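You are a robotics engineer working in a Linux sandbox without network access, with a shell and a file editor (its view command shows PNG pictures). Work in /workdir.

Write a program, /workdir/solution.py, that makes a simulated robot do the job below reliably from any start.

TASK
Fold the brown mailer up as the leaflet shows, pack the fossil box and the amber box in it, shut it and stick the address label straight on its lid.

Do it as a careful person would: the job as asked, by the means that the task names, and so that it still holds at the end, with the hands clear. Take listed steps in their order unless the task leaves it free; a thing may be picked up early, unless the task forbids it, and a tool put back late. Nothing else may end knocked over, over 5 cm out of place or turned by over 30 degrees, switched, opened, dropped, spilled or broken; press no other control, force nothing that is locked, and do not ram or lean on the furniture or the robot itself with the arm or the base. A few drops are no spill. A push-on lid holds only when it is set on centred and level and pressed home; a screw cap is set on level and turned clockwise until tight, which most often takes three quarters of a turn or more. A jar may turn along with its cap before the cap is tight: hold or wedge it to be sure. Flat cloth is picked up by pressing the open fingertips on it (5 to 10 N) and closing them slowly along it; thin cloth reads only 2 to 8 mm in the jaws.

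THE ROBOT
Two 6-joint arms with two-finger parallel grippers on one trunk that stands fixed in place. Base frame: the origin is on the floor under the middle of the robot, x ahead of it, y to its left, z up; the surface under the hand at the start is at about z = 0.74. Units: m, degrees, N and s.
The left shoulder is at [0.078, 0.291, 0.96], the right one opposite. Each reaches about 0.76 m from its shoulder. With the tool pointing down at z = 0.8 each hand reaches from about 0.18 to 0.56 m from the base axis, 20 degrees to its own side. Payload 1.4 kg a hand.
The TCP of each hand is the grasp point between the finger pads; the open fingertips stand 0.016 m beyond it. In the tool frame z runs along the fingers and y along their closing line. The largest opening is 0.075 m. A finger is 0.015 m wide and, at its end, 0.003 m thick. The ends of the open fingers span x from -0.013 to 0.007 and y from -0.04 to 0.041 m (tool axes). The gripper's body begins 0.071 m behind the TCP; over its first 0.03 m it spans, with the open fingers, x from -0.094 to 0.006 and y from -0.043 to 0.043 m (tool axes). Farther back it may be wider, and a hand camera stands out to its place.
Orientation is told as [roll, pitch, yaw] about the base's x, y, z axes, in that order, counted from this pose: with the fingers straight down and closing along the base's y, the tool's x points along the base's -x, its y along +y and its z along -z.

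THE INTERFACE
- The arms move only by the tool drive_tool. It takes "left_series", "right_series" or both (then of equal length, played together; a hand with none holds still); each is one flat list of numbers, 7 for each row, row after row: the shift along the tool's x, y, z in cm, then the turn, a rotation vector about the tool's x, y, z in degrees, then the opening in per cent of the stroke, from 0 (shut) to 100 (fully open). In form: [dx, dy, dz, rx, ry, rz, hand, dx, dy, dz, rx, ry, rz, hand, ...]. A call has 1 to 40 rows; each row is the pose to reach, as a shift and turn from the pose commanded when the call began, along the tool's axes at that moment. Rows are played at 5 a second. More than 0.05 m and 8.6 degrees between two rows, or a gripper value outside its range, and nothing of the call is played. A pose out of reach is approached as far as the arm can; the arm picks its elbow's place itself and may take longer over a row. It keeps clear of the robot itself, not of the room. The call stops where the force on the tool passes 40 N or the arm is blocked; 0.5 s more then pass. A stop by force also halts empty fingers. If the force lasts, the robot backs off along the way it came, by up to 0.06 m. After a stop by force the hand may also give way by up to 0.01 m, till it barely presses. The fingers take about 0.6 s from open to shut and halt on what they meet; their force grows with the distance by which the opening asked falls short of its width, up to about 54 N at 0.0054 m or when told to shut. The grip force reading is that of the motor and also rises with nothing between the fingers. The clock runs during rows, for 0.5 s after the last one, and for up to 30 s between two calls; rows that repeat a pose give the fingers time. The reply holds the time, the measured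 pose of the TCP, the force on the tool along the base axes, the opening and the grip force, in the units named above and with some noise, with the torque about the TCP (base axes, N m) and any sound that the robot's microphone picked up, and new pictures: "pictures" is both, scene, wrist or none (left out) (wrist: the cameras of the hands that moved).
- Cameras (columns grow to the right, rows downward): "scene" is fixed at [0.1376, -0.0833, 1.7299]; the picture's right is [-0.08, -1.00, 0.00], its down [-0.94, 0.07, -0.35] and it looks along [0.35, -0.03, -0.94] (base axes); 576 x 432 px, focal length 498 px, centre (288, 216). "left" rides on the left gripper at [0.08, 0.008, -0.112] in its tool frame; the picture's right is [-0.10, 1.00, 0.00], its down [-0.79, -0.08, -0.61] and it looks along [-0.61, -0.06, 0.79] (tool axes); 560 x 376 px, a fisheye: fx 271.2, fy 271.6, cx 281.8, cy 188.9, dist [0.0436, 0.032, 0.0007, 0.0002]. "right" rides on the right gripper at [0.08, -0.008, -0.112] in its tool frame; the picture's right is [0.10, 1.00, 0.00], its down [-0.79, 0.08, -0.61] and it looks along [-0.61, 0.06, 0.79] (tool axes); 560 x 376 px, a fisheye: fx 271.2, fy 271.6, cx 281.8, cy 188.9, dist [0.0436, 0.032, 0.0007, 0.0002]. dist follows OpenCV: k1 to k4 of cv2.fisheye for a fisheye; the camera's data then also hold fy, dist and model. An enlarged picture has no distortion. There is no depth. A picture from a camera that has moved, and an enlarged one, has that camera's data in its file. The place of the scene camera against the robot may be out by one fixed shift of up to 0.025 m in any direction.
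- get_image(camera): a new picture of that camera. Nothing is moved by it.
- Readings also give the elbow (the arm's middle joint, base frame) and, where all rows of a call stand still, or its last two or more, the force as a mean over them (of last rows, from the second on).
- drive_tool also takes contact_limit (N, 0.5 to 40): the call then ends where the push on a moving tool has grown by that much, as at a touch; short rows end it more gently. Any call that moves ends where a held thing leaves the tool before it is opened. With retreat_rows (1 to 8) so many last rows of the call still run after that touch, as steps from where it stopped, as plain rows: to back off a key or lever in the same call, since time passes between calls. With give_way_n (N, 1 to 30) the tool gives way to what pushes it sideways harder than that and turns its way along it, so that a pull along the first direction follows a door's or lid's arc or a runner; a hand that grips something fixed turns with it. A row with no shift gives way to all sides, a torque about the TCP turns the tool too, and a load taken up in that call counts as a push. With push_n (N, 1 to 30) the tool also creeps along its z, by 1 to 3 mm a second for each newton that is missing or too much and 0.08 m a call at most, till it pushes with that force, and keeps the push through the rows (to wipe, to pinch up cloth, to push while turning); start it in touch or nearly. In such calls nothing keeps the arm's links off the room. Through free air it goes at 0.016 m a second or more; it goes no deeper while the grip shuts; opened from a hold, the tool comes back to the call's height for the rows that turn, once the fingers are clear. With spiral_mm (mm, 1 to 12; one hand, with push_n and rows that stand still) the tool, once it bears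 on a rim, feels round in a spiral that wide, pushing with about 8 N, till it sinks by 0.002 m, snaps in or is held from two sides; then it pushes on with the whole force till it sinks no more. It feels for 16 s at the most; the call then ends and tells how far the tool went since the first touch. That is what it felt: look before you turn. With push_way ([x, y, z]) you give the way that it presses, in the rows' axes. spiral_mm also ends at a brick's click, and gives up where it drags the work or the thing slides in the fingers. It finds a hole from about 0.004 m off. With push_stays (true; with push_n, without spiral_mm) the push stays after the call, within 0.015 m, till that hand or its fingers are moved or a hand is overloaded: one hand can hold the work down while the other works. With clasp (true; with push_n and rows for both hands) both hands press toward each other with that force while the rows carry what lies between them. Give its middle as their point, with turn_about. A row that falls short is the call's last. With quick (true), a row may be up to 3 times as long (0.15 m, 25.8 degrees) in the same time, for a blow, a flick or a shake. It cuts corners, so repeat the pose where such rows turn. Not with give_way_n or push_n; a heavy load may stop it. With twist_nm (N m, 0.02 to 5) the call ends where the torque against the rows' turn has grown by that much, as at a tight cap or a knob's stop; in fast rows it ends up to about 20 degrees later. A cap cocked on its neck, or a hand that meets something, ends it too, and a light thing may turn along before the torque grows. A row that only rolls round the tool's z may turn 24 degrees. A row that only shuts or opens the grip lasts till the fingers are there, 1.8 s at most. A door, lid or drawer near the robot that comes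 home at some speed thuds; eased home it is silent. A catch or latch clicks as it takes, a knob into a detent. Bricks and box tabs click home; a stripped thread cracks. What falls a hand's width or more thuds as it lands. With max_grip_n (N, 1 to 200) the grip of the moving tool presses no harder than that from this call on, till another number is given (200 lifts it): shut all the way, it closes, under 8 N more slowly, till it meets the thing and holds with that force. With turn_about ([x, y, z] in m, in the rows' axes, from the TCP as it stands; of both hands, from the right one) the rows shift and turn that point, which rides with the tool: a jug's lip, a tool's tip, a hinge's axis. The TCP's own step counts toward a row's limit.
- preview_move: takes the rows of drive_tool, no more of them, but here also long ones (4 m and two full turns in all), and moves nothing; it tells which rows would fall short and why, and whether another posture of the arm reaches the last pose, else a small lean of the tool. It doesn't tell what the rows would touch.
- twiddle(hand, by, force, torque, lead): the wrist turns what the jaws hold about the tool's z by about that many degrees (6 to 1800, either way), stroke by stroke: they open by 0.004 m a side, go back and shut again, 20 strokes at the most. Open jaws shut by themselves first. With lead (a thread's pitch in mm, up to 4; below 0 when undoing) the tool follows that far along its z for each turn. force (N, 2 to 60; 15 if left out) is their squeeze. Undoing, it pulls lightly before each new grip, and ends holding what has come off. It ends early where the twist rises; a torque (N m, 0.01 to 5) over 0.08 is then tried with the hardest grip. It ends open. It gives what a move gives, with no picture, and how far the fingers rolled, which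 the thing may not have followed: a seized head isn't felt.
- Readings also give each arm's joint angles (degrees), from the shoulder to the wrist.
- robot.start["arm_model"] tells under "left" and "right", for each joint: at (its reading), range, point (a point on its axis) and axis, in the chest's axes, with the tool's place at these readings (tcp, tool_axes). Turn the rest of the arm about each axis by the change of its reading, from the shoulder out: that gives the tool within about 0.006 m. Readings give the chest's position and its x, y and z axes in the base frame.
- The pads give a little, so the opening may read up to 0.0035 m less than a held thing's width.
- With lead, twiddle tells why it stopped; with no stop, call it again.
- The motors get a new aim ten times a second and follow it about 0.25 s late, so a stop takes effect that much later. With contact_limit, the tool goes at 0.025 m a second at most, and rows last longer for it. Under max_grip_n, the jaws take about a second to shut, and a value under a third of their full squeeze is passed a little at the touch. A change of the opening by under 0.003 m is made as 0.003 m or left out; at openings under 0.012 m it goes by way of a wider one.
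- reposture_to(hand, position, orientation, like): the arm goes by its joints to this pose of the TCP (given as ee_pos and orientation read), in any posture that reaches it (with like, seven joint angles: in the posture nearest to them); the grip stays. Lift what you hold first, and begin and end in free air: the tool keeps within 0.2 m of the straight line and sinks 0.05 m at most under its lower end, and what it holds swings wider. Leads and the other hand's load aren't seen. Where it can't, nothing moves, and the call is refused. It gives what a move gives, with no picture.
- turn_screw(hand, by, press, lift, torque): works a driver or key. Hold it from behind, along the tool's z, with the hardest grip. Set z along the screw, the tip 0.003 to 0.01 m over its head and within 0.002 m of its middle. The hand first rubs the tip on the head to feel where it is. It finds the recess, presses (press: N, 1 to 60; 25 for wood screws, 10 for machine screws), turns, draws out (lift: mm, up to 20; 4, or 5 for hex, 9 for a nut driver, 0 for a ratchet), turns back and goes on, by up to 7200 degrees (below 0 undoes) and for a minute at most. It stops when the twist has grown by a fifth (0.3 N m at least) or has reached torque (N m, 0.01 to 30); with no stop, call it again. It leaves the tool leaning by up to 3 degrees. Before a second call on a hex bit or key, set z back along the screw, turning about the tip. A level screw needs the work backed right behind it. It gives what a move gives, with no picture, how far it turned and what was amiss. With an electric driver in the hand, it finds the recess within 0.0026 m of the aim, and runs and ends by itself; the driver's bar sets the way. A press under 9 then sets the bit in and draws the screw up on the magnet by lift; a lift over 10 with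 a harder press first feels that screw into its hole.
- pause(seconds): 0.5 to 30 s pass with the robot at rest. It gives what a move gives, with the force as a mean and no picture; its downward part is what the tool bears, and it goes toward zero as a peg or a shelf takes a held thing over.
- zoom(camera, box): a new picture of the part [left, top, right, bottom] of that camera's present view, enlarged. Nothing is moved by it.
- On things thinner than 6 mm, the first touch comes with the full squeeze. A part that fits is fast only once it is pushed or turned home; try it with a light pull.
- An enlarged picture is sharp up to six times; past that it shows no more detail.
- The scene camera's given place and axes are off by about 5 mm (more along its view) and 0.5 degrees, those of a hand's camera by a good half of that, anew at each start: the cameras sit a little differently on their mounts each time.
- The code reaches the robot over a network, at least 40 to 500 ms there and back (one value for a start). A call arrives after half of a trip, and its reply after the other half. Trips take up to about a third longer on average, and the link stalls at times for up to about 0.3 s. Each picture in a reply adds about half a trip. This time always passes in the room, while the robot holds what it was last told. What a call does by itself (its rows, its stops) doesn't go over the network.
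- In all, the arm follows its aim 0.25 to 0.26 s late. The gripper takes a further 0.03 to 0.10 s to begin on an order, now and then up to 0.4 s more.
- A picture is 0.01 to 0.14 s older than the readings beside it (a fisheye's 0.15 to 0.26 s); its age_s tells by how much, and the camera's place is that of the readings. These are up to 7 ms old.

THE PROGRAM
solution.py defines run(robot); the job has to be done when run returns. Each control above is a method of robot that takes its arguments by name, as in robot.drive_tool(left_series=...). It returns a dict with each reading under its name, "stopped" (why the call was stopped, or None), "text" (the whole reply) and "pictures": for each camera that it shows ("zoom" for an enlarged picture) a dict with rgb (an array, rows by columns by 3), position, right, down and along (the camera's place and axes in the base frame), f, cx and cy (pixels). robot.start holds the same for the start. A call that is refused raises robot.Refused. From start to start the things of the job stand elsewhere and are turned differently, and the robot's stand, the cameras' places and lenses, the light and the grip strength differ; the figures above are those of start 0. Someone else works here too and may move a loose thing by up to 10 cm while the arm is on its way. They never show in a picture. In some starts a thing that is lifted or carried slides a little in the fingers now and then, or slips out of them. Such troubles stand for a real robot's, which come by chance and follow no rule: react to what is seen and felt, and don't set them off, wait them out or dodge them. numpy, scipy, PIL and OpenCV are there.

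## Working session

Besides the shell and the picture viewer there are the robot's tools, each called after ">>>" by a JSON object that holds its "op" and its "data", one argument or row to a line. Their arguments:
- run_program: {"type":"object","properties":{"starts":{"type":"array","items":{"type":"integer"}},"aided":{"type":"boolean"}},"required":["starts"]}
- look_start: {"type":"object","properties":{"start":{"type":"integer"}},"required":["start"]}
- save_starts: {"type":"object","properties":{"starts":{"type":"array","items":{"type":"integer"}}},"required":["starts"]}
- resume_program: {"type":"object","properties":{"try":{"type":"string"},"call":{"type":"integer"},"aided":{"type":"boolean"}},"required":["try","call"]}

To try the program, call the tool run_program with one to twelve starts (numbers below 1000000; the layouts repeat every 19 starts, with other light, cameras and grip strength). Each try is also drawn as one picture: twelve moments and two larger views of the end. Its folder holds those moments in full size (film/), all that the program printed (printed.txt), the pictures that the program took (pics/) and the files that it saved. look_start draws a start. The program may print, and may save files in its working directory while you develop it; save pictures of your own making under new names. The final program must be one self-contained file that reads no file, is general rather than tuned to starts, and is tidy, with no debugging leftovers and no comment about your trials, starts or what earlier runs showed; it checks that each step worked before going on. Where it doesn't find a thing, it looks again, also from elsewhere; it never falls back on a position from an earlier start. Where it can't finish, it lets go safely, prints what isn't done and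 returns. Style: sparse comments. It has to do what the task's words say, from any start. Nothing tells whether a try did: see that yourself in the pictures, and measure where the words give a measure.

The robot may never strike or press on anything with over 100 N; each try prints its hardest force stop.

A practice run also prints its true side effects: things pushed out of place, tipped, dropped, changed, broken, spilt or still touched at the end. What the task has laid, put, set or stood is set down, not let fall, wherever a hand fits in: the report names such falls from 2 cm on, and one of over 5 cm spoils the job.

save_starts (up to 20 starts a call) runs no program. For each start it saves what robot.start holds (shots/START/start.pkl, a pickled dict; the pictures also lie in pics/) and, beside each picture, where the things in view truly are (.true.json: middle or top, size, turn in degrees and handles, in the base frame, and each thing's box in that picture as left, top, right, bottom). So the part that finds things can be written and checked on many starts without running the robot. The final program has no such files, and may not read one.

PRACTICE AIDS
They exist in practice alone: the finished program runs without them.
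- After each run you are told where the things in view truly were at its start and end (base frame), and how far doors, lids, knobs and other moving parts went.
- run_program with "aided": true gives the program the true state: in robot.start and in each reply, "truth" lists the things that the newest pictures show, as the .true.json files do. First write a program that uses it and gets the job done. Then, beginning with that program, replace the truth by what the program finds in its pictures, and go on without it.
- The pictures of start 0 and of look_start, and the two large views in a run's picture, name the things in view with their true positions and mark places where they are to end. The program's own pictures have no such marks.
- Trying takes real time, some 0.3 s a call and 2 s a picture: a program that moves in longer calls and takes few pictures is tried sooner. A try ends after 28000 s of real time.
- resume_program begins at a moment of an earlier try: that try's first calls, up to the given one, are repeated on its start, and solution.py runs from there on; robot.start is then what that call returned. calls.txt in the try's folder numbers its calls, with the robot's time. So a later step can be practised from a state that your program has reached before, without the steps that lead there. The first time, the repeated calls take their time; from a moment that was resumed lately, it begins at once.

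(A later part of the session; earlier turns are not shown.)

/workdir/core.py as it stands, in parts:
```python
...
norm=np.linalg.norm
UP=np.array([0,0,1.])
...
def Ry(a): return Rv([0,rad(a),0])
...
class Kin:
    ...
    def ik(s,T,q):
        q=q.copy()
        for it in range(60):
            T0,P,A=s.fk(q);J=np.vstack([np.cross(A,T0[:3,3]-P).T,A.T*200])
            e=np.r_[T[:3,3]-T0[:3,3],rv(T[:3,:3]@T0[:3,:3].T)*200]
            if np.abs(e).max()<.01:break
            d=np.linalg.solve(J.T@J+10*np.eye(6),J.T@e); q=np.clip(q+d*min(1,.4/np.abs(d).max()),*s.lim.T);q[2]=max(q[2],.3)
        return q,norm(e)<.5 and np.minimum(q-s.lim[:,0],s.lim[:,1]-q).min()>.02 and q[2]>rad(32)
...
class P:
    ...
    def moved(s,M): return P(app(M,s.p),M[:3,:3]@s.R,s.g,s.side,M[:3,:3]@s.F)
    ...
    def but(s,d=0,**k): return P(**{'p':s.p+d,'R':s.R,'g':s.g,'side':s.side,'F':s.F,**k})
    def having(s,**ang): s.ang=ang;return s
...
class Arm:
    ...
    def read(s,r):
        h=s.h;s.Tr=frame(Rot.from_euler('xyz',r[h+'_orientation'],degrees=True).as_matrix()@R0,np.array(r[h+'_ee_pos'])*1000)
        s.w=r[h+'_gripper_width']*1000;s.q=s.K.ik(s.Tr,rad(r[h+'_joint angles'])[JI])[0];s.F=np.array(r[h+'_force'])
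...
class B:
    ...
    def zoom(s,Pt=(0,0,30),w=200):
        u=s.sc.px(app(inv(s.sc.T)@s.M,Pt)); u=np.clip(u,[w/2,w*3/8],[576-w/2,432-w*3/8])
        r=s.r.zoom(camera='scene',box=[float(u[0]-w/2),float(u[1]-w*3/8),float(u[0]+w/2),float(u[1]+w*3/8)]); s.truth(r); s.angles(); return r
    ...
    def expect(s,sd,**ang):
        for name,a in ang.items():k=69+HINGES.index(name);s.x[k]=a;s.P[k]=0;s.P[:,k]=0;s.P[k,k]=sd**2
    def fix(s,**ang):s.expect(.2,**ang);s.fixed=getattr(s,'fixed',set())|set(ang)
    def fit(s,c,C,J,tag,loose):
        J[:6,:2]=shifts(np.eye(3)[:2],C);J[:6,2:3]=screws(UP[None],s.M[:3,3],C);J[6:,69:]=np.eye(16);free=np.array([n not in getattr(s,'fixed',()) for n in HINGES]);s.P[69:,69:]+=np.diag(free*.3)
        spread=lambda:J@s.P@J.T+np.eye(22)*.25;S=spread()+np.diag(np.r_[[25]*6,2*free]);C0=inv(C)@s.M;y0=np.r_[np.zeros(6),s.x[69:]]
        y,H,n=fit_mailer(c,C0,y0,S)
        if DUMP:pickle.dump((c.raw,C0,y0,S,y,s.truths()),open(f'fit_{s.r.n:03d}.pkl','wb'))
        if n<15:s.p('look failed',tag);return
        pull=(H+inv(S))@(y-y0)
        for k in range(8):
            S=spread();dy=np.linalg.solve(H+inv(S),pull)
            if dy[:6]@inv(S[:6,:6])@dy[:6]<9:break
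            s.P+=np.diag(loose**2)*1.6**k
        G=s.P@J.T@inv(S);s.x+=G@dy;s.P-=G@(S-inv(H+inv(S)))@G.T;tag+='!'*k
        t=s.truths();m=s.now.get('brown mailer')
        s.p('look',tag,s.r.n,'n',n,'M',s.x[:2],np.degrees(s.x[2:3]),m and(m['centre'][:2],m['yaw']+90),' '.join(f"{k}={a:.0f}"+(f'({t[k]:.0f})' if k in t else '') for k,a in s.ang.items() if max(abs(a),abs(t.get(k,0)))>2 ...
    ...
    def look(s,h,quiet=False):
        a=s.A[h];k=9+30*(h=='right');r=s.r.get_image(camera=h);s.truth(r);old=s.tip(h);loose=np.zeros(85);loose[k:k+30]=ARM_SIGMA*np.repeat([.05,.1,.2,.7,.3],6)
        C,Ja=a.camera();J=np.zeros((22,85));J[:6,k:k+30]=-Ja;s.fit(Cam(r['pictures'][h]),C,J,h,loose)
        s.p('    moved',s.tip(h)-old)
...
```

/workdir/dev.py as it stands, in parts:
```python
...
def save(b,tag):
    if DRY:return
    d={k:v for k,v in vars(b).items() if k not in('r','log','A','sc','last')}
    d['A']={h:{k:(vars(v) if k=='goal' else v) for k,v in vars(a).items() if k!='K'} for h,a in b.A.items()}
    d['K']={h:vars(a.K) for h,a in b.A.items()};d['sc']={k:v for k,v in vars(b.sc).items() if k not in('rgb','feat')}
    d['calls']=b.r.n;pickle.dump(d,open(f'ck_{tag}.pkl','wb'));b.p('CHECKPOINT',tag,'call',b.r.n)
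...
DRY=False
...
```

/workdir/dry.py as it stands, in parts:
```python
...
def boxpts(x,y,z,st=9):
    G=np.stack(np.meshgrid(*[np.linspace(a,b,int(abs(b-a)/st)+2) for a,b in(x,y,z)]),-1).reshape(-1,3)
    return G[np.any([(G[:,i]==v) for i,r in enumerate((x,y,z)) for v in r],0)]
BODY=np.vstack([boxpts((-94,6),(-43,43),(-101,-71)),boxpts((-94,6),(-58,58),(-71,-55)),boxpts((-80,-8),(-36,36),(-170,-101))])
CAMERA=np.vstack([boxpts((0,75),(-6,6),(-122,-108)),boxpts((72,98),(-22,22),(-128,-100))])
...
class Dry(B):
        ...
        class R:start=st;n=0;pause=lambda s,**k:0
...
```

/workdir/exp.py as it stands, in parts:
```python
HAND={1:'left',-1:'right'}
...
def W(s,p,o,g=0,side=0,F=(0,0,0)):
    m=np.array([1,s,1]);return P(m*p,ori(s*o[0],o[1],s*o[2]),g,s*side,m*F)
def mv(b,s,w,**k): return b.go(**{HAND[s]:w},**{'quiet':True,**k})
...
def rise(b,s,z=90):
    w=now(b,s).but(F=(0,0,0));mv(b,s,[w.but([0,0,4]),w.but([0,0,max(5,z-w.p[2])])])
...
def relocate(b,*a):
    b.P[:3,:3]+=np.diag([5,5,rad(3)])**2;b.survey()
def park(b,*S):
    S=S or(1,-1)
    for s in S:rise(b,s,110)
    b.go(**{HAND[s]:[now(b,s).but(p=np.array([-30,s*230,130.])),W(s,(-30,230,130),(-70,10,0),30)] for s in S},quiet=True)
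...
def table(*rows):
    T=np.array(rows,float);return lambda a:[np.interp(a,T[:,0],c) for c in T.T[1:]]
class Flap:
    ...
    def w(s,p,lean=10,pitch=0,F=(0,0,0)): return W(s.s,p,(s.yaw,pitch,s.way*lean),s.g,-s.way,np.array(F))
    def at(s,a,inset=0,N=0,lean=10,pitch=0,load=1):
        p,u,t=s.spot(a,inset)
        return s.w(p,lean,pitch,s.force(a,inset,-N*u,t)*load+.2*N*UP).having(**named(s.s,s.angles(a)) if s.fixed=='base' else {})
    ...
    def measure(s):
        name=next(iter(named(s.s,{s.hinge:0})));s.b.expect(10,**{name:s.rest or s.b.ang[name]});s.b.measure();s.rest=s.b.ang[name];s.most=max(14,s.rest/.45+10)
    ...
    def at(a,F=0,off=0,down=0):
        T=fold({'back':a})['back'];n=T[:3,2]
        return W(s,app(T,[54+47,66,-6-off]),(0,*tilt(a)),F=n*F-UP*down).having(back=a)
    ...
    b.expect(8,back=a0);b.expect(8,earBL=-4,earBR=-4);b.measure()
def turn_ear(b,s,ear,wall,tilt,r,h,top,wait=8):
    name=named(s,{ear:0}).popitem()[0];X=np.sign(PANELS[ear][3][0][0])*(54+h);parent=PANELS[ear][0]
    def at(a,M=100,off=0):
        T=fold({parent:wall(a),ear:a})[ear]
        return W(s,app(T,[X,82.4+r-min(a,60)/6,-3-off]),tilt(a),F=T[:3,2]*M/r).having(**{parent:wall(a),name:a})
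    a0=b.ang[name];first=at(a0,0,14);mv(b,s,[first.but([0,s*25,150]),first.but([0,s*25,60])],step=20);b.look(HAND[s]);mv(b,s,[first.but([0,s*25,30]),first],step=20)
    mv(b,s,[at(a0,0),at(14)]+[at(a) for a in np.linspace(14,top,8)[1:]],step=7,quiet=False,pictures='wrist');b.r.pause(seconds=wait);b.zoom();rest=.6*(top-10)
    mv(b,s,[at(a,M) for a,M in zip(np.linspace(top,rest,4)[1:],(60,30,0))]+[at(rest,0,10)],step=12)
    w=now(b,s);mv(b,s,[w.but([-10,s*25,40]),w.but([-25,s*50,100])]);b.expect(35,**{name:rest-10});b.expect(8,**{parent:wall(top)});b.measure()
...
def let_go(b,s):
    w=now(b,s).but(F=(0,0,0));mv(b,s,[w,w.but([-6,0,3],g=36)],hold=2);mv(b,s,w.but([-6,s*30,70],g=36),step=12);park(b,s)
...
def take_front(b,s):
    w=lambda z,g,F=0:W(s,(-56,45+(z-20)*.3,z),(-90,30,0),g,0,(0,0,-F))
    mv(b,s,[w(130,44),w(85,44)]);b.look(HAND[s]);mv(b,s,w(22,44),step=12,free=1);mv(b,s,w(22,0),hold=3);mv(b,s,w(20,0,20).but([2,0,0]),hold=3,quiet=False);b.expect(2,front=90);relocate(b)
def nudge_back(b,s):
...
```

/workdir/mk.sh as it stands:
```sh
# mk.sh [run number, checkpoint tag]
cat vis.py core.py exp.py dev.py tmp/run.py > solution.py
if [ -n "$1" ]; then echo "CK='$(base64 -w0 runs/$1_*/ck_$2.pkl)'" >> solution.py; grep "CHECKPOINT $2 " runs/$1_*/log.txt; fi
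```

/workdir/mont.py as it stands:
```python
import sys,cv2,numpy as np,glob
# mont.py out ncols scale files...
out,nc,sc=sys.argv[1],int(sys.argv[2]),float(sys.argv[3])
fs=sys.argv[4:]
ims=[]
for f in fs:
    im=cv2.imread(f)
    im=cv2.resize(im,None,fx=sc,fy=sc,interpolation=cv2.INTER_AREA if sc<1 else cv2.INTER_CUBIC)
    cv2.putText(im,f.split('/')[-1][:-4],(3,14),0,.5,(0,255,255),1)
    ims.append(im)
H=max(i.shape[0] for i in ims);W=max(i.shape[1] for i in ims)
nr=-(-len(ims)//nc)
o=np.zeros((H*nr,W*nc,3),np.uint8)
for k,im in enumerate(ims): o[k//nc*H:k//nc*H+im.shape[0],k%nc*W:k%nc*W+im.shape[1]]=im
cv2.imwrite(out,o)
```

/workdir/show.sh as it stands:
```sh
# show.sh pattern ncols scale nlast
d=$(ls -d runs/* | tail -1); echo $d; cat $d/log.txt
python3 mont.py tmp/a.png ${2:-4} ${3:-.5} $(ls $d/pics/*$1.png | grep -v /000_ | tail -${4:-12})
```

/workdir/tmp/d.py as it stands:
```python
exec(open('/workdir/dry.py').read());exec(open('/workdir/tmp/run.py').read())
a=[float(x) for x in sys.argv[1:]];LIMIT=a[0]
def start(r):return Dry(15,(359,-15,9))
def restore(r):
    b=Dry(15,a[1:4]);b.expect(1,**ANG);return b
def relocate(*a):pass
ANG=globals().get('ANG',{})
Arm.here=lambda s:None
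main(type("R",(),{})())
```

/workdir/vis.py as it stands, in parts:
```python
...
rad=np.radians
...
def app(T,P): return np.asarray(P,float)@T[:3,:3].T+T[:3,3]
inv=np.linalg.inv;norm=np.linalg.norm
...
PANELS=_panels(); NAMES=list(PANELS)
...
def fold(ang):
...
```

>>> {"op": "resume_program", "data": {
  "try": "runs/065_start15",
  "call": 275,
  "aided": true
}}

```text
start 15: the program ran to its end; ended at 723 s after 22 calls; force stops 0; side effects: none; picture: runs/067_start15/film.png
truly, at the start (base frame, m): brown mailer middle [0.359, -0.015, 0.741], turned -81.0 degrees; fossil box middle [0.484, 0.263, 0.753], turned -87.0 degrees; brown mailer inside top [0.363, -0.015, 0.743], turned -81.0 degrees; amber box middle [0.388, 0.258, 0.753], turned -87.0 degrees; address label middle [0.444, -0.408, 0.815], turned -64.0 degrees; brown mailer right front ear middle [0.295, -0.133, 0.741], turned to -0.0 degrees (shut 90.0, open 0.0); brown mailer left inner wall middle [0.33, 0.163, 0.741], turned to 0.0 degrees (shut 90.0, open 0.0); brown mailer right outer wall middle [0.378, -0.129, 0.741], turned to -0.0 degrees (shut 90.0, open 0.0); brown mailer left wall top middle [0.335, 0.131, 0.741], turned to 0.0 degrees (shut 90.0, open 0.0); brown mailer right wall top middle [0.383, -0.162, 0.741], turned to 0.0 degrees (shut 90.0, open 0.0); brown mailer left outer wall middle [0.341, 0.099, 0.741], turned to -0.0 degrees (shut 90.0, open 0.0); brown mailer front wall middle [0.277, -0.028, 0.741], turned to 0.0 degrees (shut 90.0, open 0.0); brown mailer right inner wall middle [0.388, -0.194, 0.741], turned to 0.0 degrees (shut 90.0, open 0.0); swap tray middle [0.436, 0.26, 0.746], turned -87.0 degrees; brown mailer left back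 ear middle [0.423, 0.103, 0.741], turned to 0.0 degrees (shut 90.0, open 0.0); brown mailer right back ear middle [0.457, -0.107, 0.741], turned to 0.0 degrees (shut 90.0, open 0.0)
truly, at the end (base frame, m): brown mailer middle [0.393, -0.033, 0.741], turned -96.0 degrees; fossil box middle [0.398, -0.064, 0.751], turned -6.0 degrees; brown mailer inside top [0.397, -0.034, 0.743], turned -96.0 degrees; amber box middle [0.404, -0.006, 0.751], turned -3.0 degrees; address label middle [0.444, -0.408, 0.815], turned -64.0 degrees; brown mailer right lid wing middle [0.438, -0.135, 0.853], turned to -1.3 degrees (shut 90.0, open 0.0); brown mailer left lid wing middle [0.459, 0.056, 0.853], turned to 1.4 degrees (shut 90.0, open 0.0); swap tray middle [0.436, 0.26, 0.746], turned -87.0 degrees; brown mailer left wall top middle [0.402, 0.049, 0.801], turned to 81.3 degrees (shut 90.0, open 0.0); brown mailer right wall top middle [0.384, -0.115, 0.801], turned to 82.1 degrees (shut 90.0, open 0.0); brown mailer left outer wall middle [0.402, 0.052, 0.771], turned to 89.6 degrees (shut 90.0, open 0.0); brown mailer left front ear middle [0.372, 0.052, 0.77], turned to 89.5 degrees (shut 90.0, open 0.0); brown mailer right outer wall middle [0.383, -0.119, 0.771], turned to 89.6 degrees (shut 90.0, open 0.0); brown mailer left inner wall middle [0.402, 0.045, 0.773], turned to 97.9 degrees (shut 90.0, open 0.0); brown mailer right front ear middle [0.353, -0.112, 0.77], turned to 89.5 degrees (shut 90.0, open 0.0); brown mailer right inner wall middle [0.384, -0.112, 0.772], turned to 97.1 degrees (shut 90.0, open 0.0)
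truly, parts that move: brown mailer right front ear turns from 90 (shut) to 0 (open) degrees: -0 at the start, -0 to 89.5 on the way, 89.5 at the end; brown mailer left inner wall turns from 90 (shut) to 0 (open) degrees: 0 at the start, 0 to 98 on the way, 97.9 at the end; brown mailer right outer wall turns from 90 (shut) to 0 (open) degrees: -0 at the start, -0 to 89.6 on the way, 89.6 at the end; brown mailer left wall top turns from 90 (shut) to 0 (open) degrees: 0 at the start, 0 to 81.3 on the way, 81.3 at the end; brown mailer right wall top turns from 90 (shut) to 0 (open) degrees: 0 at the start, 0 to 82.1 on the way, 82.1 at the end; brown mailer left outer wall turns from 90 (shut) to 0 (open) degrees: -0 at the start, -0 to 89.6 on the way, 89.6 at the end; brown mailer front wall turns from 90 (shut) to 0 (open) degrees: 0 at the start, 0 to 89.4 on the way, 89.4 at the end; brown mailer right inner wall turns from 90 (shut) to 0 (open) degrees: 0 at the start, 0 to 97.1 on the way, 97.1 at the end
```

```bash
cd /workdir; bash show.sh '' 4 .7 12 | grep -v '^   t' | cut -c1-150 | tail -25
```

```text
runs/067_start15
 l t 665.1 want [ 61.3 313.8  11.5] err [2.2 2.4 2.6] rot [ 0.4 -0.4  0.2] F [ 0.1 -0.6 -1.1] w 71.5
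 l t 668.6 want [ 61.3 313.8  11.5] err [1.1 2.3 0. ] rot [ 0.4 -0.4 -0.2] F [-0.1 -0.4 -0. ] w 49.3
 l t 674.6 want [-20. -28.  90.] err [-3.4 -1.4  0.9] rot [ 0.2  0.  -0.3] F [ 0.9  0.1 -0.7] w 49.3
look left 280 n 229 M [397.1 -38.7] [-5.2] ([0.395, -0.037], -5.0) front=89(89) back=88(89) earFL=90 earBL=90 outerL=90(90) topL=82(81) innerL=98(98) 
    moved [-6.4 -2.3 -0.1]
 l t 679.0 want [ -3. -28.  14.] err [-1.5  0.4  0.5] rot [0.  0.3 0.1] F [ 0.5 -0.2 -0.5] w 49.3
 l t 680.5 want [ -3. -28.   9.] err [-1.6  0.2  4.1] rot [-0.   0.2 -0.1] F [ 1.2 -0.5 -4.2] w 49.3
 l t 682.4 want [ -3. -28.   9.] err [-1.2 -0.1  3.1] rot [-0.2  0.1  0. ] F [ 0.9 -0.4 -2.6] w 54.9
[('fossil box', array([  5.1, -23.9,  11. ])), ('amber box', array([-36.2, 294.7,  13. ]))]
 l t 693.8 want [-37.  300.6  11.5] err [0.5 1.1 0.8] rot [ 0.2 -0.3 -0.3] F [ 0.1 -0.4 -0.7] w 70.9
 l t 697.8 want [-37.  300.6  11.5] err [-0.   1.3 -0.7] rot [ 0.1 -0.1 -0.2] F [-0.  -0.2  0.3] w 45.4
 l t 703.3 want [-20.  31.  90.] err [1.  1.1 1.1] rot [ 0.  -0.3  0. ] F [ 0.  -0.3 -0.4] w 45.4
look left 289 n 213 M [398.  -38.7] [-5.2] ([0.395, -0.037], -5.0) front=89(89) back=88(89) earFL=90(90) earBL=90 outerL=90(90) topL=82(81) innerL=98(
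    moved [-1.2 -2.7  0.7]
 l t 707.4 want [-3. 31. 14.] err [-2.   1.4 -2. ] rot [ 0.1  0.4 -0.1] F [ 0.1 -0.   0.4] w 45.4
 l t 708.9 want [-3. 31.  9.] err [-1.7  0.8  2.3] rot [ 0.1  0.3 -0.2] F [ 1.1 -0.4 -3.8] w 45.4
 l t 710.9 want [-3. 31.  9.] err [-2.2  1.8 -0.6] rot [ 0.   0.5 -0.2] F [ 0.5 -0.3 -1.4] w 50.4
[('fossil box', array([  2.3, -25.2,  11. ])), ('amber box', array([ 3. , 33.2, 11. ]))]
look scene 296 n 261 M [394.7 -36.4] [-6.9] ([0.393, -0.033], -6.0) front=89 back=88 earFL=90(90) earBL=90 wingL=3(1) outerL=90(90) topL=82(81) innerL
CHECKPOINT p call 296
```

View /workdir/tmp/a.png

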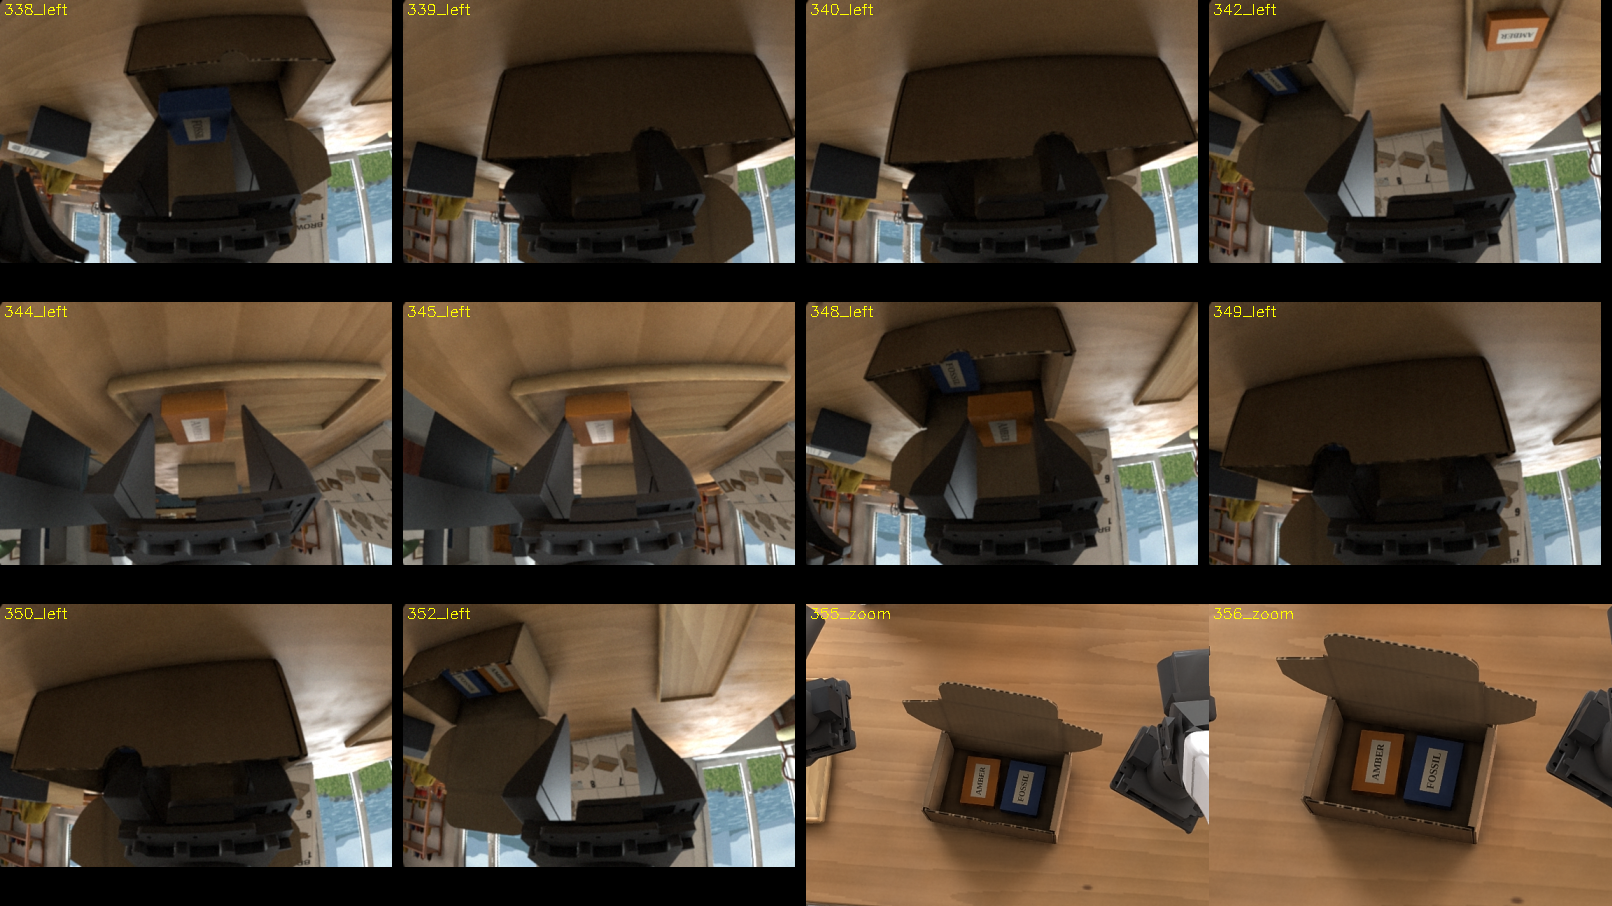

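```bash
cd /workdir; python3 - <<'E'
s=open('exp.py').read()
s=s.replace("def turn_ear(b,s,ear,wall,tilt,r,h,top,wait=8):","def turn_ear(b,s,ear,wall,tilt,r,h,top,wait=8,M0=100):")
s=s.replace("""    def at(a,M=100,off=0):
        T=fold({parent:wall(a),ear:a})[ear]
        return W(s,app(T,[X,82.4+r-min(a,60)/6,-3-off]),tilt(a),F=T[:3,2]*M/r)""","""    def at(a,M=100,off=0):
        T=fold({**b.ang,parent:wall(a),ear:a})[ear]
        return W(s,app(T,[X,PANELS[ear][2]+r-min(a,60)/6,-3-off]),tilt(a),F=T[:3,2]*M*M0/100/r)""")
s=s.replace("""    w=lambda z,g,F=0:W(s,(-56,45+(z-20)*.3,z),(-90,30,0),g,0,(0,0,-F))
    mv(b,s,[w(130,44),w(85,44)]);b.look(HAND[s]);mv(b,s,w(22,44),step=12,free=1);mv(b,s,w(22,0),hold=3);mv(b,s,w(20,0,20).but([2,0,0]),hold=3,quiet=False);b.expect(2,front=90);relocate(b)""",
"""    w=lambda z,g,F=0:W(s,(-55,50+(z-36)*.4,z),(-90,35,0),g,0,(0,0,-F))
    mv(b,s,[w(130,44).but([-20,0,0]),w(85,44)]);b.look(HAND[s]);mv(b,s,w(36,44),step=12,free=1);mv(b,s,w(36,0),hold=3);mv(b,s,w(36,0,15),hold=3,quiet=False);relocate(b)""")
s+='''def fold_wing(b,s):
    turn_ear(b,s,'wingL',lambda a:np.interp(a,[0,14,60,90,160],[0,10,8,2,-4]),table((0,15,12,-45),(45,15,15,-45),(90,0,42,-40),(160,-10,56,-27)),40,121,160,M0=80)
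'''
open('exp.py','w').write(s)
s=open('dry.py').read()
s=s.replace("boxpts((-94,6),(-58,58),(-71,-55)),","boxpts((-94,6),(-43,43),(-71,-55)),")
open('dry.py','w').write(s)
s=open('core.py').read()
s=s.replace("S=spread()+np.diag(np.r_[[25]*6,2*free])","S=spread()+np.diag(np.r_[[25]*6,2*free-.2])").replace("s.expect(.2,**ang)","s.expect(.05,**ang)")
open('core.py','w').write(s)
E
cat > tmp/run.py <<'E'
ANG=dict(back=88,front=89,outerL=90,topL=82,innerL=98,outerR=90,topR=82,innerR=98,earFL=90,earBL=90,earFR=90,earBR=90)
def main(robot):
    b=restore(robot);b.fix(**{**ANG,'back':89})
    take_front(b,-1);fold_wing(b,1);park(b,1);let_go(b,-1);save(b,'q')
    take_front(b,1);fold_wing(b,-1);park(b,-1);save(b,'r');b.zoom()
E
python3 tmp/d.py 8 395 -37 -5; bash mk.sh 067 p
```

```text
take_front:198 r [-55. -50.  36.] {'fing-topR': 2, 'fing-innerR': 2}
take_front:198 r [-55. -50.  36.] {'fing-front': 0, 'fing-earFR': 7, 'fing-topR': 2, 'fing-innerR': 2}
take_front:198 r [-55. -50.  36.] {'fing-front': 0, 'fing-earFR': 7, 'fing-topR': 2, 'fing-innerR': 2}
turn_ear:137 l [ 74.5 114.7 122.1] {'fing-wingL': 5}
turn_ear:138 l [ 46.1  48.  123.4] {'fing-wingL': 0}
turn_ear:139 l [ 23.9  89.1 121.9] {'fing-wingL': 2}
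let_go:193 r [-61. -50.  39.] {'fing-front': 0, 'fing-earFR': 7, 'fing-topR': 2, 'fing-innerR': 2}
let_go:193 r [-61. -80. 106.] {'fing-topR': 6, 'fing-innerR': 6}
take_front:198 l [-55.  50.  36.] {'fing-topL': 2, 'fing-innerL': 2}
take_front:198 l [-55.  50.  36.] {'fing-front': 0, 'fing-earFL': 7, 'fing-topL': 2, 'fing-innerL': 2}
take_front:198 l [-55.  50.  36.] {'fing-front': 0, 'fing-earFL': 7, 'fing-topL': 2, 'fing-innerL': 2}
turn_ear:137 r [  74.5 -114.7  122.1] {'fing-wingR': 5}
turn_ear:138 r [ 46.1 -48.  123.4] {'fing-wingR': 0}
turn_ear:139 r [ 23.9 -89.1 121.9] {'fing-wingR': 2}
park:42 r [ -30. -230.  130.] {'BODY': 156}
CHECKPOINT p call 296
```

```bash
cd /workdir; sed -i 's/(-55,50+(z-36)\*.4,z)/(-55,47+(z-36)*.4,z)/' exp.py; bash mk.sh 067 p
```

```text
CHECKPOINT p call 296
```

>>> {"op": "resume_program", "data": {
  "try": "runs/067_start15",
  "call": 296,
  "aided": true
}}

```text
start 15: the program ran to its end; ended at 827 s after 39 calls; force stops 0; side effects: swap box front is still touched; picture: runs/068_start15/film.png
truly, at the start (base frame, m): brown mailer middle [0.359, -0.015, 0.741], turned -81.0 degrees; fossil box middle [0.484, 0.263, 0.753], turned -87.0 degrees; brown mailer inside top [0.363, -0.015, 0.743], turned -81.0 degrees; amber box middle [0.388, 0.258, 0.753], turned -87.0 degrees; address label middle [0.444, -0.408, 0.815], turned -64.0 degrees; brown mailer right front ear middle [0.295, -0.133, 0.741], turned to -0.0 degrees (shut 90.0, open 0.0); brown mailer left inner wall middle [0.33, 0.163, 0.741], turned to 0.0 degrees (shut 90.0, open 0.0); brown mailer right outer wall middle [0.378, -0.129, 0.741], turned to -0.0 degrees (shut 90.0, open 0.0); brown mailer left wall top middle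 [0.335, 0.131, 0.741], turned to 0.0 degrees (shut 90.0, open 0.0); brown mailer right wall top middle [0.383, -0.162, 0.741], turned to 0.0 degrees (shut 90.0, open 0.0); brown mailer left outer wall middle [0.341, 0.099, 0.741], turned to -0.0 degrees (shut 90.0, open 0.0); brown mailer front wall middle [0.277, -0.028, 0.741], turned to 0.0 degrees (shut 90.0, open 0.0); brown mailer right inner wall middle [0.388, -0.194, 0.741], turned to 0.0 degrees (shut 90.0, open 0.0); swap tray middle [0.436, 0.26, 0.746], turned -87.0 degrees; brown mailer left back ear middle [0.423, 0.103, 0.741], turned to 0.0 degrees (shut 90.0, open 0.0); brown mailer right back ear middle [0.457, -0.107, 0.741], turned to 0.0 degrees (shut 90.0, open 0.0)
truly, at the end (base frame, m): brown mailer middle [0.389, -0.033, 0.742], turned -95.0 degrees; fossil box middle [0.395, -0.063, 0.752], turned -5.0 degrees; brown mailer inside top [0.393, -0.033, 0.743], turned -95.0 degrees; amber box middle [0.399, -0.005, 0.752], turned -2.0 degrees; address label middle [0.444, -0.408, 0.815], turned -64.0 degrees; brown mailer left inner wall middle [0.396, 0.046, 0.773], turned to 97.9 degrees (shut 90.0, open 0.0); brown mailer front wall middle [0.335, -0.028, 0.771], turned to 90.1 degrees (shut 90.0, open 0.0); brown mailer left wall top middle [0.397, 0.05, 0.801], turned to 81.3 degrees (shut 90.0, open 0.0); brown mailer left outer wall middle [0.397, 0.053, 0.771], turned to 89.6 degrees (shut 90.0, open 0.0); brown mailer left lid wing middle [0.431, 0.037, 0.854], turned to 92.4 degrees (shut 90.0, open 0.0); brown mailer back wall middle [0.443, -0.038, 0.771], turned to 89.3 degrees (shut 90.0, open 0.0); brown mailer lid middle [0.445, -0.038, 0.853], turned to -1.3 degrees (shut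 90.0, open 0.0); brown mailer right front ear middle [0.351, -0.112, 0.77], turned to 89.5 degrees (shut 90.0, open 0.0); brown mailer right inner wall middle [0.381, -0.111, 0.772], turned to 97.1 degrees (shut 90.0, open 0.0); brown mailer right wall top middle [0.381, -0.115, 0.801], turned to 82.2 degrees (shut 90.0, open 0.0); brown mailer right outer wall middle [0.381, -0.118, 0.771], turned to 89.6 degrees (shut 90.0, open 0.0)
truly, parts that move: brown mailer right front ear turns from 90 (shut) to 0 (open) degrees: -0 at the start, -0 to 89.5 on the way, 89.5 at the end; brown mailer left inner wall turns from 90 (shut) to 0 (open) degrees: 0 at the start, 0 to 98 on the way, 97.9 at the end; brown mailer right outer wall turns from 90 (shut) to 0 (open) degrees: -0 at the start, -0 to 89.6 on the way, 89.6 at the end; brown mailer left wall top turns from 90 (shut) to 0 (open) degrees: 0 at the start, 0 to 81.3 on the way, 81.3 at the end; brown mailer right wall top turns from 90 (shut) to 0 (open) degrees: 0 at the start, 0 to 82.2 on the way, 82.2 at the end; brown mailer left outer wall turns from 90 (shut) to 0 (open) degrees: -0 at the start, -0 to 89.6 on the way, 89.6 at the end; brown mailer front wall turns from 90 (shut) to 0 (open) degrees: 0 at the start, 0 to 90.4 on the way, 90.1 at the end; brown mailer right inner wall turns from 90 (shut) to 0 (open) degrees: 0 at the start, 0 to 97.1 on the way, 97.1 at the end
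```

```bash
cd /workdir; cat > flt.sh <<'E'
sed -E 's/ (ear[FB][LR]|outer[LR]|top[LR]|inner[LR]|front)=[0-9()]*//g' | uniq | cut -c1-170
E
bash show.sh '' 4 .6 12 | bash flt.sh | tail -32
```

```text
runs/068_start15
look right 298 n 221 M [392.5 -35.3] [-6.9] ([0.393, -0.033], -6.0) back=89(89) wingL=3(1)
    moved [ 3.7 -3.6 -0.6]
 r t 732.6 want [-55. -47.  36.] err [-0.6  0.8 -0.5] rot [ 0.2  0.2 -0.4] F [ -0.   -0.5 -14.3] w 2.4
look scene 302 n 162 M [392.3 -35. ] [-7.4] ([0.391, -0.034], -7.0) back=89(89) wingL=3
look left 304 n 58 M [392.2 -34.6] [-7.3] ([0.391, -0.034], -7.0) back=89(89) wingL=3(1)
    moved [ 0.  -1.8  0.5]
 l t 747.1 want [ 46.1  48.  123.4] err [ 0.7  0.5 -0.5] rot [0.1 0.1 0.4] F [ 1.2 -0.4  0.4] w 0.0
   t 747.1 [0.39, -0.034, 0.742] -7.0 0 wingL=154 lid=-8
   t 747.1 [0.39, -0.034, 0.741] -7.0 0 wingL=156 lid=-8
look scene 311 n 153 M [391.6 -34.8] [-7.4] ([0.39, -0.034], -7.0) back=89(89) wingL=95(92)
CHECKPOINT q call 317
look left 319 n 190 M [390.3 -35.8] [-7.2] ([0.39, -0.034], -7.0) back=89(89) wingL=95(92)
    moved [2.2 3.  0.9]
 l t 790.5 want [-55.  47.  36.] err [ 0.3 -0.  -0.2] rot [ 0.3 -0.   0.2] F [ -0.1   0.1 -14.8] w 2.2
look scene 323 n 191 M [390.4 -33.7] [-6.1] ([0.388, -0.033], -6.0) back=89(89) wingL=96(92)
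look right 325 n 55 M [389.8 -34.6] [-6.1] ([0.388, -0.033], -6.0) back=89(89) wingL=96(92)
    moved [0.9 1.9 1.4]
 r t 805.0 want [ 46.1 -48.  123.4] err [ 1.5 -2.4  2. ] rot [ 0.  -0.6 -0.1] F [ 3.8  2.6 -2.2] w 0.0
   t 805.0 [0.389, -0.033, 0.741] -5.0 0 lid=-7 wingR=152
   t 805.0 [0.389, -0.033, 0.741] -5.0 0 lid=-7 wingR=154
look scene 332 n 197 M [389.5 -34.1] [-6.] ([0.389, -0.033], -5.0) back=89(89) wingL=95(92) wingR=84(91)
CHECKPOINT r call 334
   t 827.1 [0.389, -0.033, 0.742] -5.0 0 back=89 wingL=92 lid=-1
```

```bash
cd /workdir; cat >> exp.py <<'E'
def bend_tuck(b,s,top=115,lean=70,wait=3):
    T0=fold({'back':90})['tuck']
    def at(a,g=0,out=0):
        ang={'lid':11*min(1,a/14),'tuck':a};w=W(s,app(T0,[242+out*np.cos(rad(lean)),50+out*np.sin(rad(lean)),1.4]),(-90,lean,0),g)
        return w.moved(fold({**b.ang,**ang})['tuck']@inv(T0)).having(**ang)
    mv(b,s,[at(0,44,110),at(0,44,60)]);b.look(HAND[s]);mv(b,s,at(0,44),step=12,free=1,quiet=False);mv(b,s,at(0),hold=3,quiet=False,pictures='wrist')
    mv(b,s,[at(a) for a in np.linspace(14,top,6)],quiet=False,pictures='wrist');b.r.pause(seconds=wait);b.zoom();rest=.58*(top-10)
    back=lambda *k:at(*k).but([16,0,2]).having(lid=1,tuck=rest)
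    mv(b,s,[at((top+rest)/2),back(rest),back(rest,30),back(rest,30,60),back(rest,30,110)],step=15);b.expect(10,tuck=rest);b.expect(3,lid=1);b.measure()
E
cat > tmp/run.py <<'E'
ANG=dict(back=88,front=89,outerL=90,topL=82,innerL=98,outerR=90,topR=82,innerR=98,earFL=90,earBL=90,earFR=90,earBR=90)
import sys
def main(robot):
    b=restore(robot);b.fix(**{**ANG,'back':89})
    take_front(b,-1)
    for lean in(45,60,70,80):print(lean);b.expect(1,tuck=0,lid=0);bend_tuck(b,1,115,lean)
    fold_wing(b,1)
E
python3 tmp/d.py 8 395 -37 -5 | grep -v take_front
```

```text
45
bend_tuck:220 l [ 57.3  50.  189.4] {'fing-tuck': 0}
bend_tuck:221 l [ 15.8  50.  146.9] {'fing-front': 6, 'fing-tuck': 0, 'body-front': 0, 'body-earFL': 0, 'body-outerL': 0, 'body-topL': 0, 'body-innerL': 1, 'IK': -1, 'q1': 0, 'arm': 35, 'low': 10}
bend_tuck:223 l [-44.9 127.8 197.8] {'IK': -1, 'fing-tuck': 0, 'q1': 0, 'arm': 35}
60
bend_tuck:220 l [ 57.8 102.  219.4] {'IK': -1, 'q1': 0}
bend_tuck:220 l [ 57.3  50.  189.4] {'IK': -1, 'q1': 0}
bend_tuck:220 l [ 57.3  50.  189.4] {'IK': -1, 'fing-tuck': 0, 'q1': 0}
bend_tuck:221 l [ 15.8  50.  146.9] {'IK': -1, 'fing-front': 6, 'fing-tuck': 0, 'body-front': 0, 'body-earFL': 0, 'body-outerL': 0, 'body-topL': 0, 'body-innerL': 0, 'q1': 0}
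bend_tuck:223 l [-23.4 145.3 190.3] {'IK': -1, 'fing-tuck': 0, 'q1': 0}
70
bend_tuck:220 l [ 57.6 106.4 209.9] {'IK': -1, 'q1': 0}
bend_tuck:220 l [ 57.3  50.  189.4] {'IK': -1, 'q1': 0}
bend_tuck:220 l [ 57.3  50.  189.4] {'IK': -1, 'fing-tuck': 0, 'q1': 0}
bend_tuck:221 l [ 15.8  50.  146.9] {'IK': -1, 'fing-front': 7, 'fing-tuck': 0, 'fing-outerL': 6, 'fing-topL': 7, 'body-front': 3, 'body-earFL': 1, 'body-outerL': 0, 'body-topL': 3, 'body-innerL': 5, 'q1': 0}
bend_tuck:223 l [ -7.  153.4 184.6] {'IK': -1, 'fing-tuck': 0, 'q1': 0}
80
bend_tuck:220 l [ 57.5 109.1 199.8] {'IK': -1, 'q1': 0}
bend_tuck:220 l [ 57.3  50.  189.4] {'IK': -1, 'q1': 0}
bend_tuck:220 l [ 57.3  50.  189.4] {'IK': -1, 'fing-tuck': 0, 'q1': 0}
bend_tuck:221 l [ 15.8  50.  146.9] {'IK': -1, 'fing-tuck': 0, 'q1': 0, 'out z': 73}
bend_tuck:223 l [ 10.5 158.3 178.6] {'IK': -1, 'fing-tuck': 0, 'q1': 0}
turn_ear:137 l [ 74.5 139.7 182.1] {'IK': -1, 'q1': 0}
turn_ear:137 l [ 74.5 114.7 122.1] {'IK': -1, 'fing-wingL': 5, 'q1': 0}
turn_ear:138 l [ 46.1  48.  123.4] {'IK': -1, 'fing-tuck': 0, 'fing-wingL': 0, 'q1': 0}
turn_ear:139 l [ 23.9  89.1 121.9] {'IK': -1, 'fing-tuck': 4, 'fing-wingL': 2, 'q1': 0}
turn_ear:140 l [ -1.1 139.1 221.9] {'IK': -1, 'q1': 0}
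```

```bash
cd /workdir; cat > tmp/t1.py <<'E'
exec(open('/workdir/dry.py').read())
b=Dry(15,(395,-20,0));A=b.A['left'];print(np.degrees(A.K.lim).T)
def best(K,T):
    out=[]
    for q0 in([0,20,90,60,90,0],[20,40,110,0,90,0],[20,40,110,0,150,90],[20,40,110,0,150,-90],[0,30,90,-20,90,-90],[0,30,90,-20,90,90],[0,30,90,-20,30,90]):
        q,ok=K.ik(T,rad(q0))
        if ok:return np.degrees(q)
T0=fold({'back':90})['tuck']
for yaw in(0,20,-20,-40):
  for lean in(45,70,90):
    b.x[2]=rad(yaw);o=[]
    for a in(0,60,127):
        w=W(1,app(T0,[242,50,1.4]),(-90,lean,0)).moved(fold({'back':90,'tuck':a})['tuck']@inv(T0)).moved(b.M);q=best(A.K,w.T());o.append(None if q is None else q.round().astype(int).tolist())
    print(yaw,lean,o)
E
python3 tmp/t1.py
```

```text
[[-148.  -88.    2.  -88.    2. -118.]
 [ 173.  118.  175.   88.  178.  118.]]
0 45 [[24, 29, 83, 46, 50, -58], [37, 9, 147, -44, 78, -72], None]
0 70 [[16, 25, 104, 13, 26, -50], [22, 20, 146, -60, 41, -73], None]
0 90 [[13, 36, 121, -67, 13, 0], [15, 36, 136, -83, 15, -60], None]
20 45 [[26, 14, 105, 25, 60, -35], [49, 8, 147, -43, 109, -60], None]
20 70 [[19, 10, 130, -21, 43, -23], [34, 15, 157, -72, 72, -65], None]
20 90 [[15, 25, 142, -78, 35, 0], None, None]
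-20 45 [[24, 51, 45, 80, 45, -84], [27, 14, 137, -34, 51, -86], None]
-20 70 [[18, 55, 51, 81, 20, -97], [17, 27, 125, -26, 17, -95], None]
-20 90 [None, None, None]
-40 45 [None, [21, 23, 118, -7, 30, -108], None]
-40 70 [None, None, None]
-40 90 [None, None, None]
```

```bash
cd /workdir
python3 - <<'E'
s=open('exp.py').read()
s=s[:s.index('def bend_tuck')]
s+='''def bend_tuck(b,s,top=76,lean=42,wait=6):
    T0=fold({'back':90})['tuck']
    def at(a,g=0,out=0,M=0):
        ang={'lid':0,'tuck':a};w=W(s,app(T0,[244+out*np.cos(rad(lean)),48+out*np.sin(rad(lean)),1.4]),(-90,lean,0),g)
        return w.moved(fold({**b.ang,**ang})['tuck']@inv(T0)).but(F=(M/103,0,0)).having(**ang)
    mv(b,s,[at(0,44,70).but([-40,s*50,0]),at(0,44,50)]);b.look(HAND[s]);mv(b,s,at(0,44),step=12,free=1,quiet=False);mv(b,s,at(0),hold=3,quiet=False,pictures='wrist')
    mv(b,s,[at(a,M=170) for a in np.linspace(14,top,4)],quiet=False,pictures='wrist');b.r.pause(seconds=wait);b.zoom();rest=.6*(top-10)
    mv(b,s,[at(rest),at(rest,30),at(rest,30,50)],step=15);b.expect(10,tuck=rest);b.expect(3,lid=0);b.look(HAND[s])
def shut(b,s,Y=24,lean=25):
    def spots(lid,tuck,r=38,e=38):
        T=fold({**b.ang,'lid':lid,'tuck':tuck});return app(T['tuck'],[216+r,Y,0]),app(T['lid'],[216-e,Y,0])
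    def hand(p,tilt,g,side,F,**ang):
        w=W(s,p,(-90,lean,0),g,side,F);w.R=Ry(-tilt)@w.R;return w.but(-2.5*w.R[:,2]).having(**ang)
    def press(lid,tuck,tilt,g,F,up=0):return hand(spots(lid,tuck)[0]+UP*up,tilt,g,-1,F,lid=lid,tuck=tuck)
    def grip(lid,tuck,F):
        A,C=spots(lid,tuck);d=C-A;return hand((A+C)/2,np.degrees(np.arctan2(d[2],d[0])),norm(d),0,F,lid=lid,tuck=tuck)
    def home(lid,tilt,g,F):return hand(spots(lid,90)[1],tilt,g,1,(0,0,-F),lid=lid,tuck=180-lid)
    go=lambda w,**k:mv(b,s,w,**{'step':7,'quiet':False,'pictures':'wrist',**k});a0=b.ang['tuck']
    go([press(0,a0,0,66,(0,0,0),45),press(0,a0,0,66,(0,0,0),10)],step=15,free=1)
    go([press(0,a0,0,66,(0,0,0)),press(8,(a0+76)/2,0,66,(0,0,-2.3)),press(10,76,-5,66,(.5,0,-4.5)),press(10,100,-15,62,(1,0,-4.7))])
    go(grip(12,118,(0,0,-3.5)),hold=3);b.zoom()
    let_go(b,-s);b.zoom()
    go([grip(a,118,(0,0,-3.5)) for a in(25,38,50)]);go([grip(a,118,(0,0,-3.5)) for a in(58,68)]);b.zoom()
    go(home(70,10,58,4.5));go([home(80,5,62,5),home(90,0,64,6)]);go(home(90,0,64,14),hold=5);b.zoom()
    rise(b,s,110);b.zoom()
'''
open('exp.py','w').write(s)
E
cat > tmp/run.py <<'E'
ANG=dict(back=88,front=89,outerL=90,topL=82,innerL=98,outerR=90,topR=82,innerR=98,earFL=90,earBL=90,earFR=90,earBR=90,wingL=92,wingR=92)
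def main(robot):
    b=restore(robot)
    if DRY:take_front(b,1)
    bend_tuck(b,-1);save(b,'s');shut(b,-1);park(b,-1);b.r.pause(seconds=10);b.zoom();save(b,'t')
E
python3 tmp/d.py 8 389 -33 -5 | grep -v take_front
```

```text
bend_tuck:220 r [ 60.6 -48.  191.3] {'fing-tuck': 0}
bend_tuck:221 r [ 32.7 -48.  171. ] {'fing-tuck': 0, 'arm': 44}
bend_tuck:222 r [ 19.9 -81.5 214.9] {'fing-tuck': 0}
shut:234 r [  5.7 -25.1 154.1] {'fing-tuck': 2}
shut:235 r [ 27.5 -25.1 134.2] {'fing-lid': 7, 'fing-tuck': 7}
let_go:193 l [-61.  47.  39.] {'fing-front': 0, 'fing-topL': 5, 'fing-innerL': 5, 'arm': 38}
let_go:193 l [-61.  77. 106.] {'arm': 40}
rise:34 l [-61.  77. 111.] {'arm': 44}
shut:237 r [-11.9 -25.1 101. ] {'fing-lid': 7, 'fing-tuck': 7}
shut:237 r [-21.2 -25.1  78. ] {'fing-lid': 7, 'fing-tuck': 7}
```

```bash
cd /workdir; bash mk.sh 068 r
```

```text
CHECKPOINT r call 334
```

>>> {"op": "resume_program", "data": {
  "try": "runs/068_start15",
  "call": 334,
  "aided": true
}}

```text
start 15: the program ran to its end; ended at 862 s after 14 calls; force stops 0; side effects: swap box front is still touched; swap box flap is still touched; picture: runs/069_start15/film.png
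truly, at the start (base frame, m): brown mailer middle [0.359, -0.015, 0.741], turned -81.0 degrees; fossil box middle [0.484, 0.263, 0.753], turned -87.0 degrees; brown mailer inside top [0.363, -0.015, 0.743], turned -81.0 degrees; amber box middle [0.388, 0.258, 0.753], turned -87.0 degrees; address label middle [0.444, -0.408, 0.815], turned -64.0 degrees; brown mailer right front ear middle [0.295, -0.133, 0.741], turned to -0.0 degrees (shut 90.0, open 0.0); brown mailer left inner wall middle [0.33, 0.163, 0.741], turned to 0.0 degrees (shut 90.0, open 0.0); brown mailer right outer wall middle [0.378, -0.129, 0.741], turned to -0.0 degrees (shut 90.0, open 0.0); brown mailer left wall top middle [0.335, 0.131, 0.741], turned to 0.0 degrees (shut 90.0, open 0.0); brown mailer right wall top middle [0.383, -0.162, 0.741], turned to 0.0 degrees (shut 90.0, open 0.0); brown mailer left outer wall middle [0.341, 0.099, 0.741], turned to -0.0 degrees (shut 90.0, open 0.0); brown mailer front wall middle [0.277, -0.028, 0.741], turned to 0.0 degrees (shut 90.0, open 0.0); brown mailer right inner wall middle [0.388, -0.194, 0.741], turned to 0.0 degrees (shut 90.0, open 0.0); swap tray middle [0.436, 0.26, 0.746], turned -87.0 degrees; brown mailer left back ear middle [0.423, 0.103, 0.741], turned to 0.0 degrees (shut 90.0, open 0.0); brown mailer right back ear middle [0.457, -0.107, 0.741], turned to 0.0 degrees (shut 90.0, open 0.0)
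truly, at the end (base frame, m): brown mailer middle [0.389, -0.033, 0.741], turned -95.0 degrees; fossil box middle [0.395, -0.063, 0.751], turned -5.0 degrees; brown mailer inside top [0.393, -0.033, 0.743], turned -95.0 degrees; amber box middle [0.399, -0.005, 0.751], turned -2.0 degrees; address label middle [0.444, -0.408, 0.815], turned -64.0 degrees; brown mailer tuck flap middle [0.396, -0.033, 0.903], turned to 78.7 degrees (shut 90.0, open 0.0); brown mailer left inner wall middle [0.396, 0.046, 0.773], turned to 97.9 degrees (shut 90.0, open 0.0); brown mailer front wall middle [0.335, -0.028, 0.771], turned to 90.1 degrees (shut 90.0, open 0.0); brown mailer left wall top middle [0.397, 0.05, 0.801], turned to 81.3 degrees (shut 90.0, open 0.0); brown mailer left outer wall middle [0.397, 0.053, 0.771], turned to 89.6 degrees (shut 90.0, open 0.0); brown mailer lid middle [0.432, -0.037, 0.852], turned to 9.7 degrees (shut 90.0, open 0.0); brown mailer right lid wing middle [0.404, -0.108, 0.849], turned to 91.4 degrees (shut 90.0, open 0.0); brown mailer left lid wing middle [0.418, 0.039, 0.848], turned to 92.4 degrees (shut 90.0, open 0.0); brown mailer back wall middle [0.442, -0.038, 0.771], turned to 91.0 degrees (shut 90.0, open 0.0); brown mailer right wall top middle [0.381, -0.115, 0.801], turned to 82.2 degrees (shut 90.0, open 0.0); brown mailer right front ear middle [0.351, -0.112, 0.77], turned to 89.5 degrees (shut 90.0, open 0.0)
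truly, parts that move: brown mailer right front ear turns from 90 (shut) to 0 (open) degrees: -0 at the start, -0 to 89.5 on the way, 89.5 at the end; brown mailer left inner wall turns from 90 (shut) to 0 (open) degrees: 0 at the start, 0 to 97.9 on the way, 97.9 at the end; brown mailer right outer wall turns from 90 (shut) to 0 (open) degrees: -0 at the start, -0 to 89.6 on the way, 89.6 at the end; brown mailer left wall top turns from 90 (shut) to 0 (open) degrees: 0 at the start, 0 to 81.3 on the way, 81.3 at the end; brown mailer right wall top turns from 90 (shut) to 0 (open) degrees: 0 at the start, 0 to 82.2 on the way, 82.2 at the end; brown mailer left outer wall turns from 90 (shut) to 0 (open) degrees: -0 at the start, -0 to 89.6 on the way, 89.6 at the end; brown mailer front wall turns from 90 (shut) to 0 (open) degrees: 0 at the start, 0 to 90.4 on the way, 90.1 at the end; brown mailer right inner wall turns from 90 (shut) to 0 (open) degrees: 0 at the start, 0 to 97.1 on the way, 97.1 at the end
[('main', 661), ('shut', 627), ('let_go', 584), ('mv', 422), ('go', 375), ('play', 354)] RuntimeError("['left hand out of reach, approached as far as the arm can: row 5 (row 5: the arm would meet the other arm; short by 0.007 m and 1.0 degrees)']")
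```

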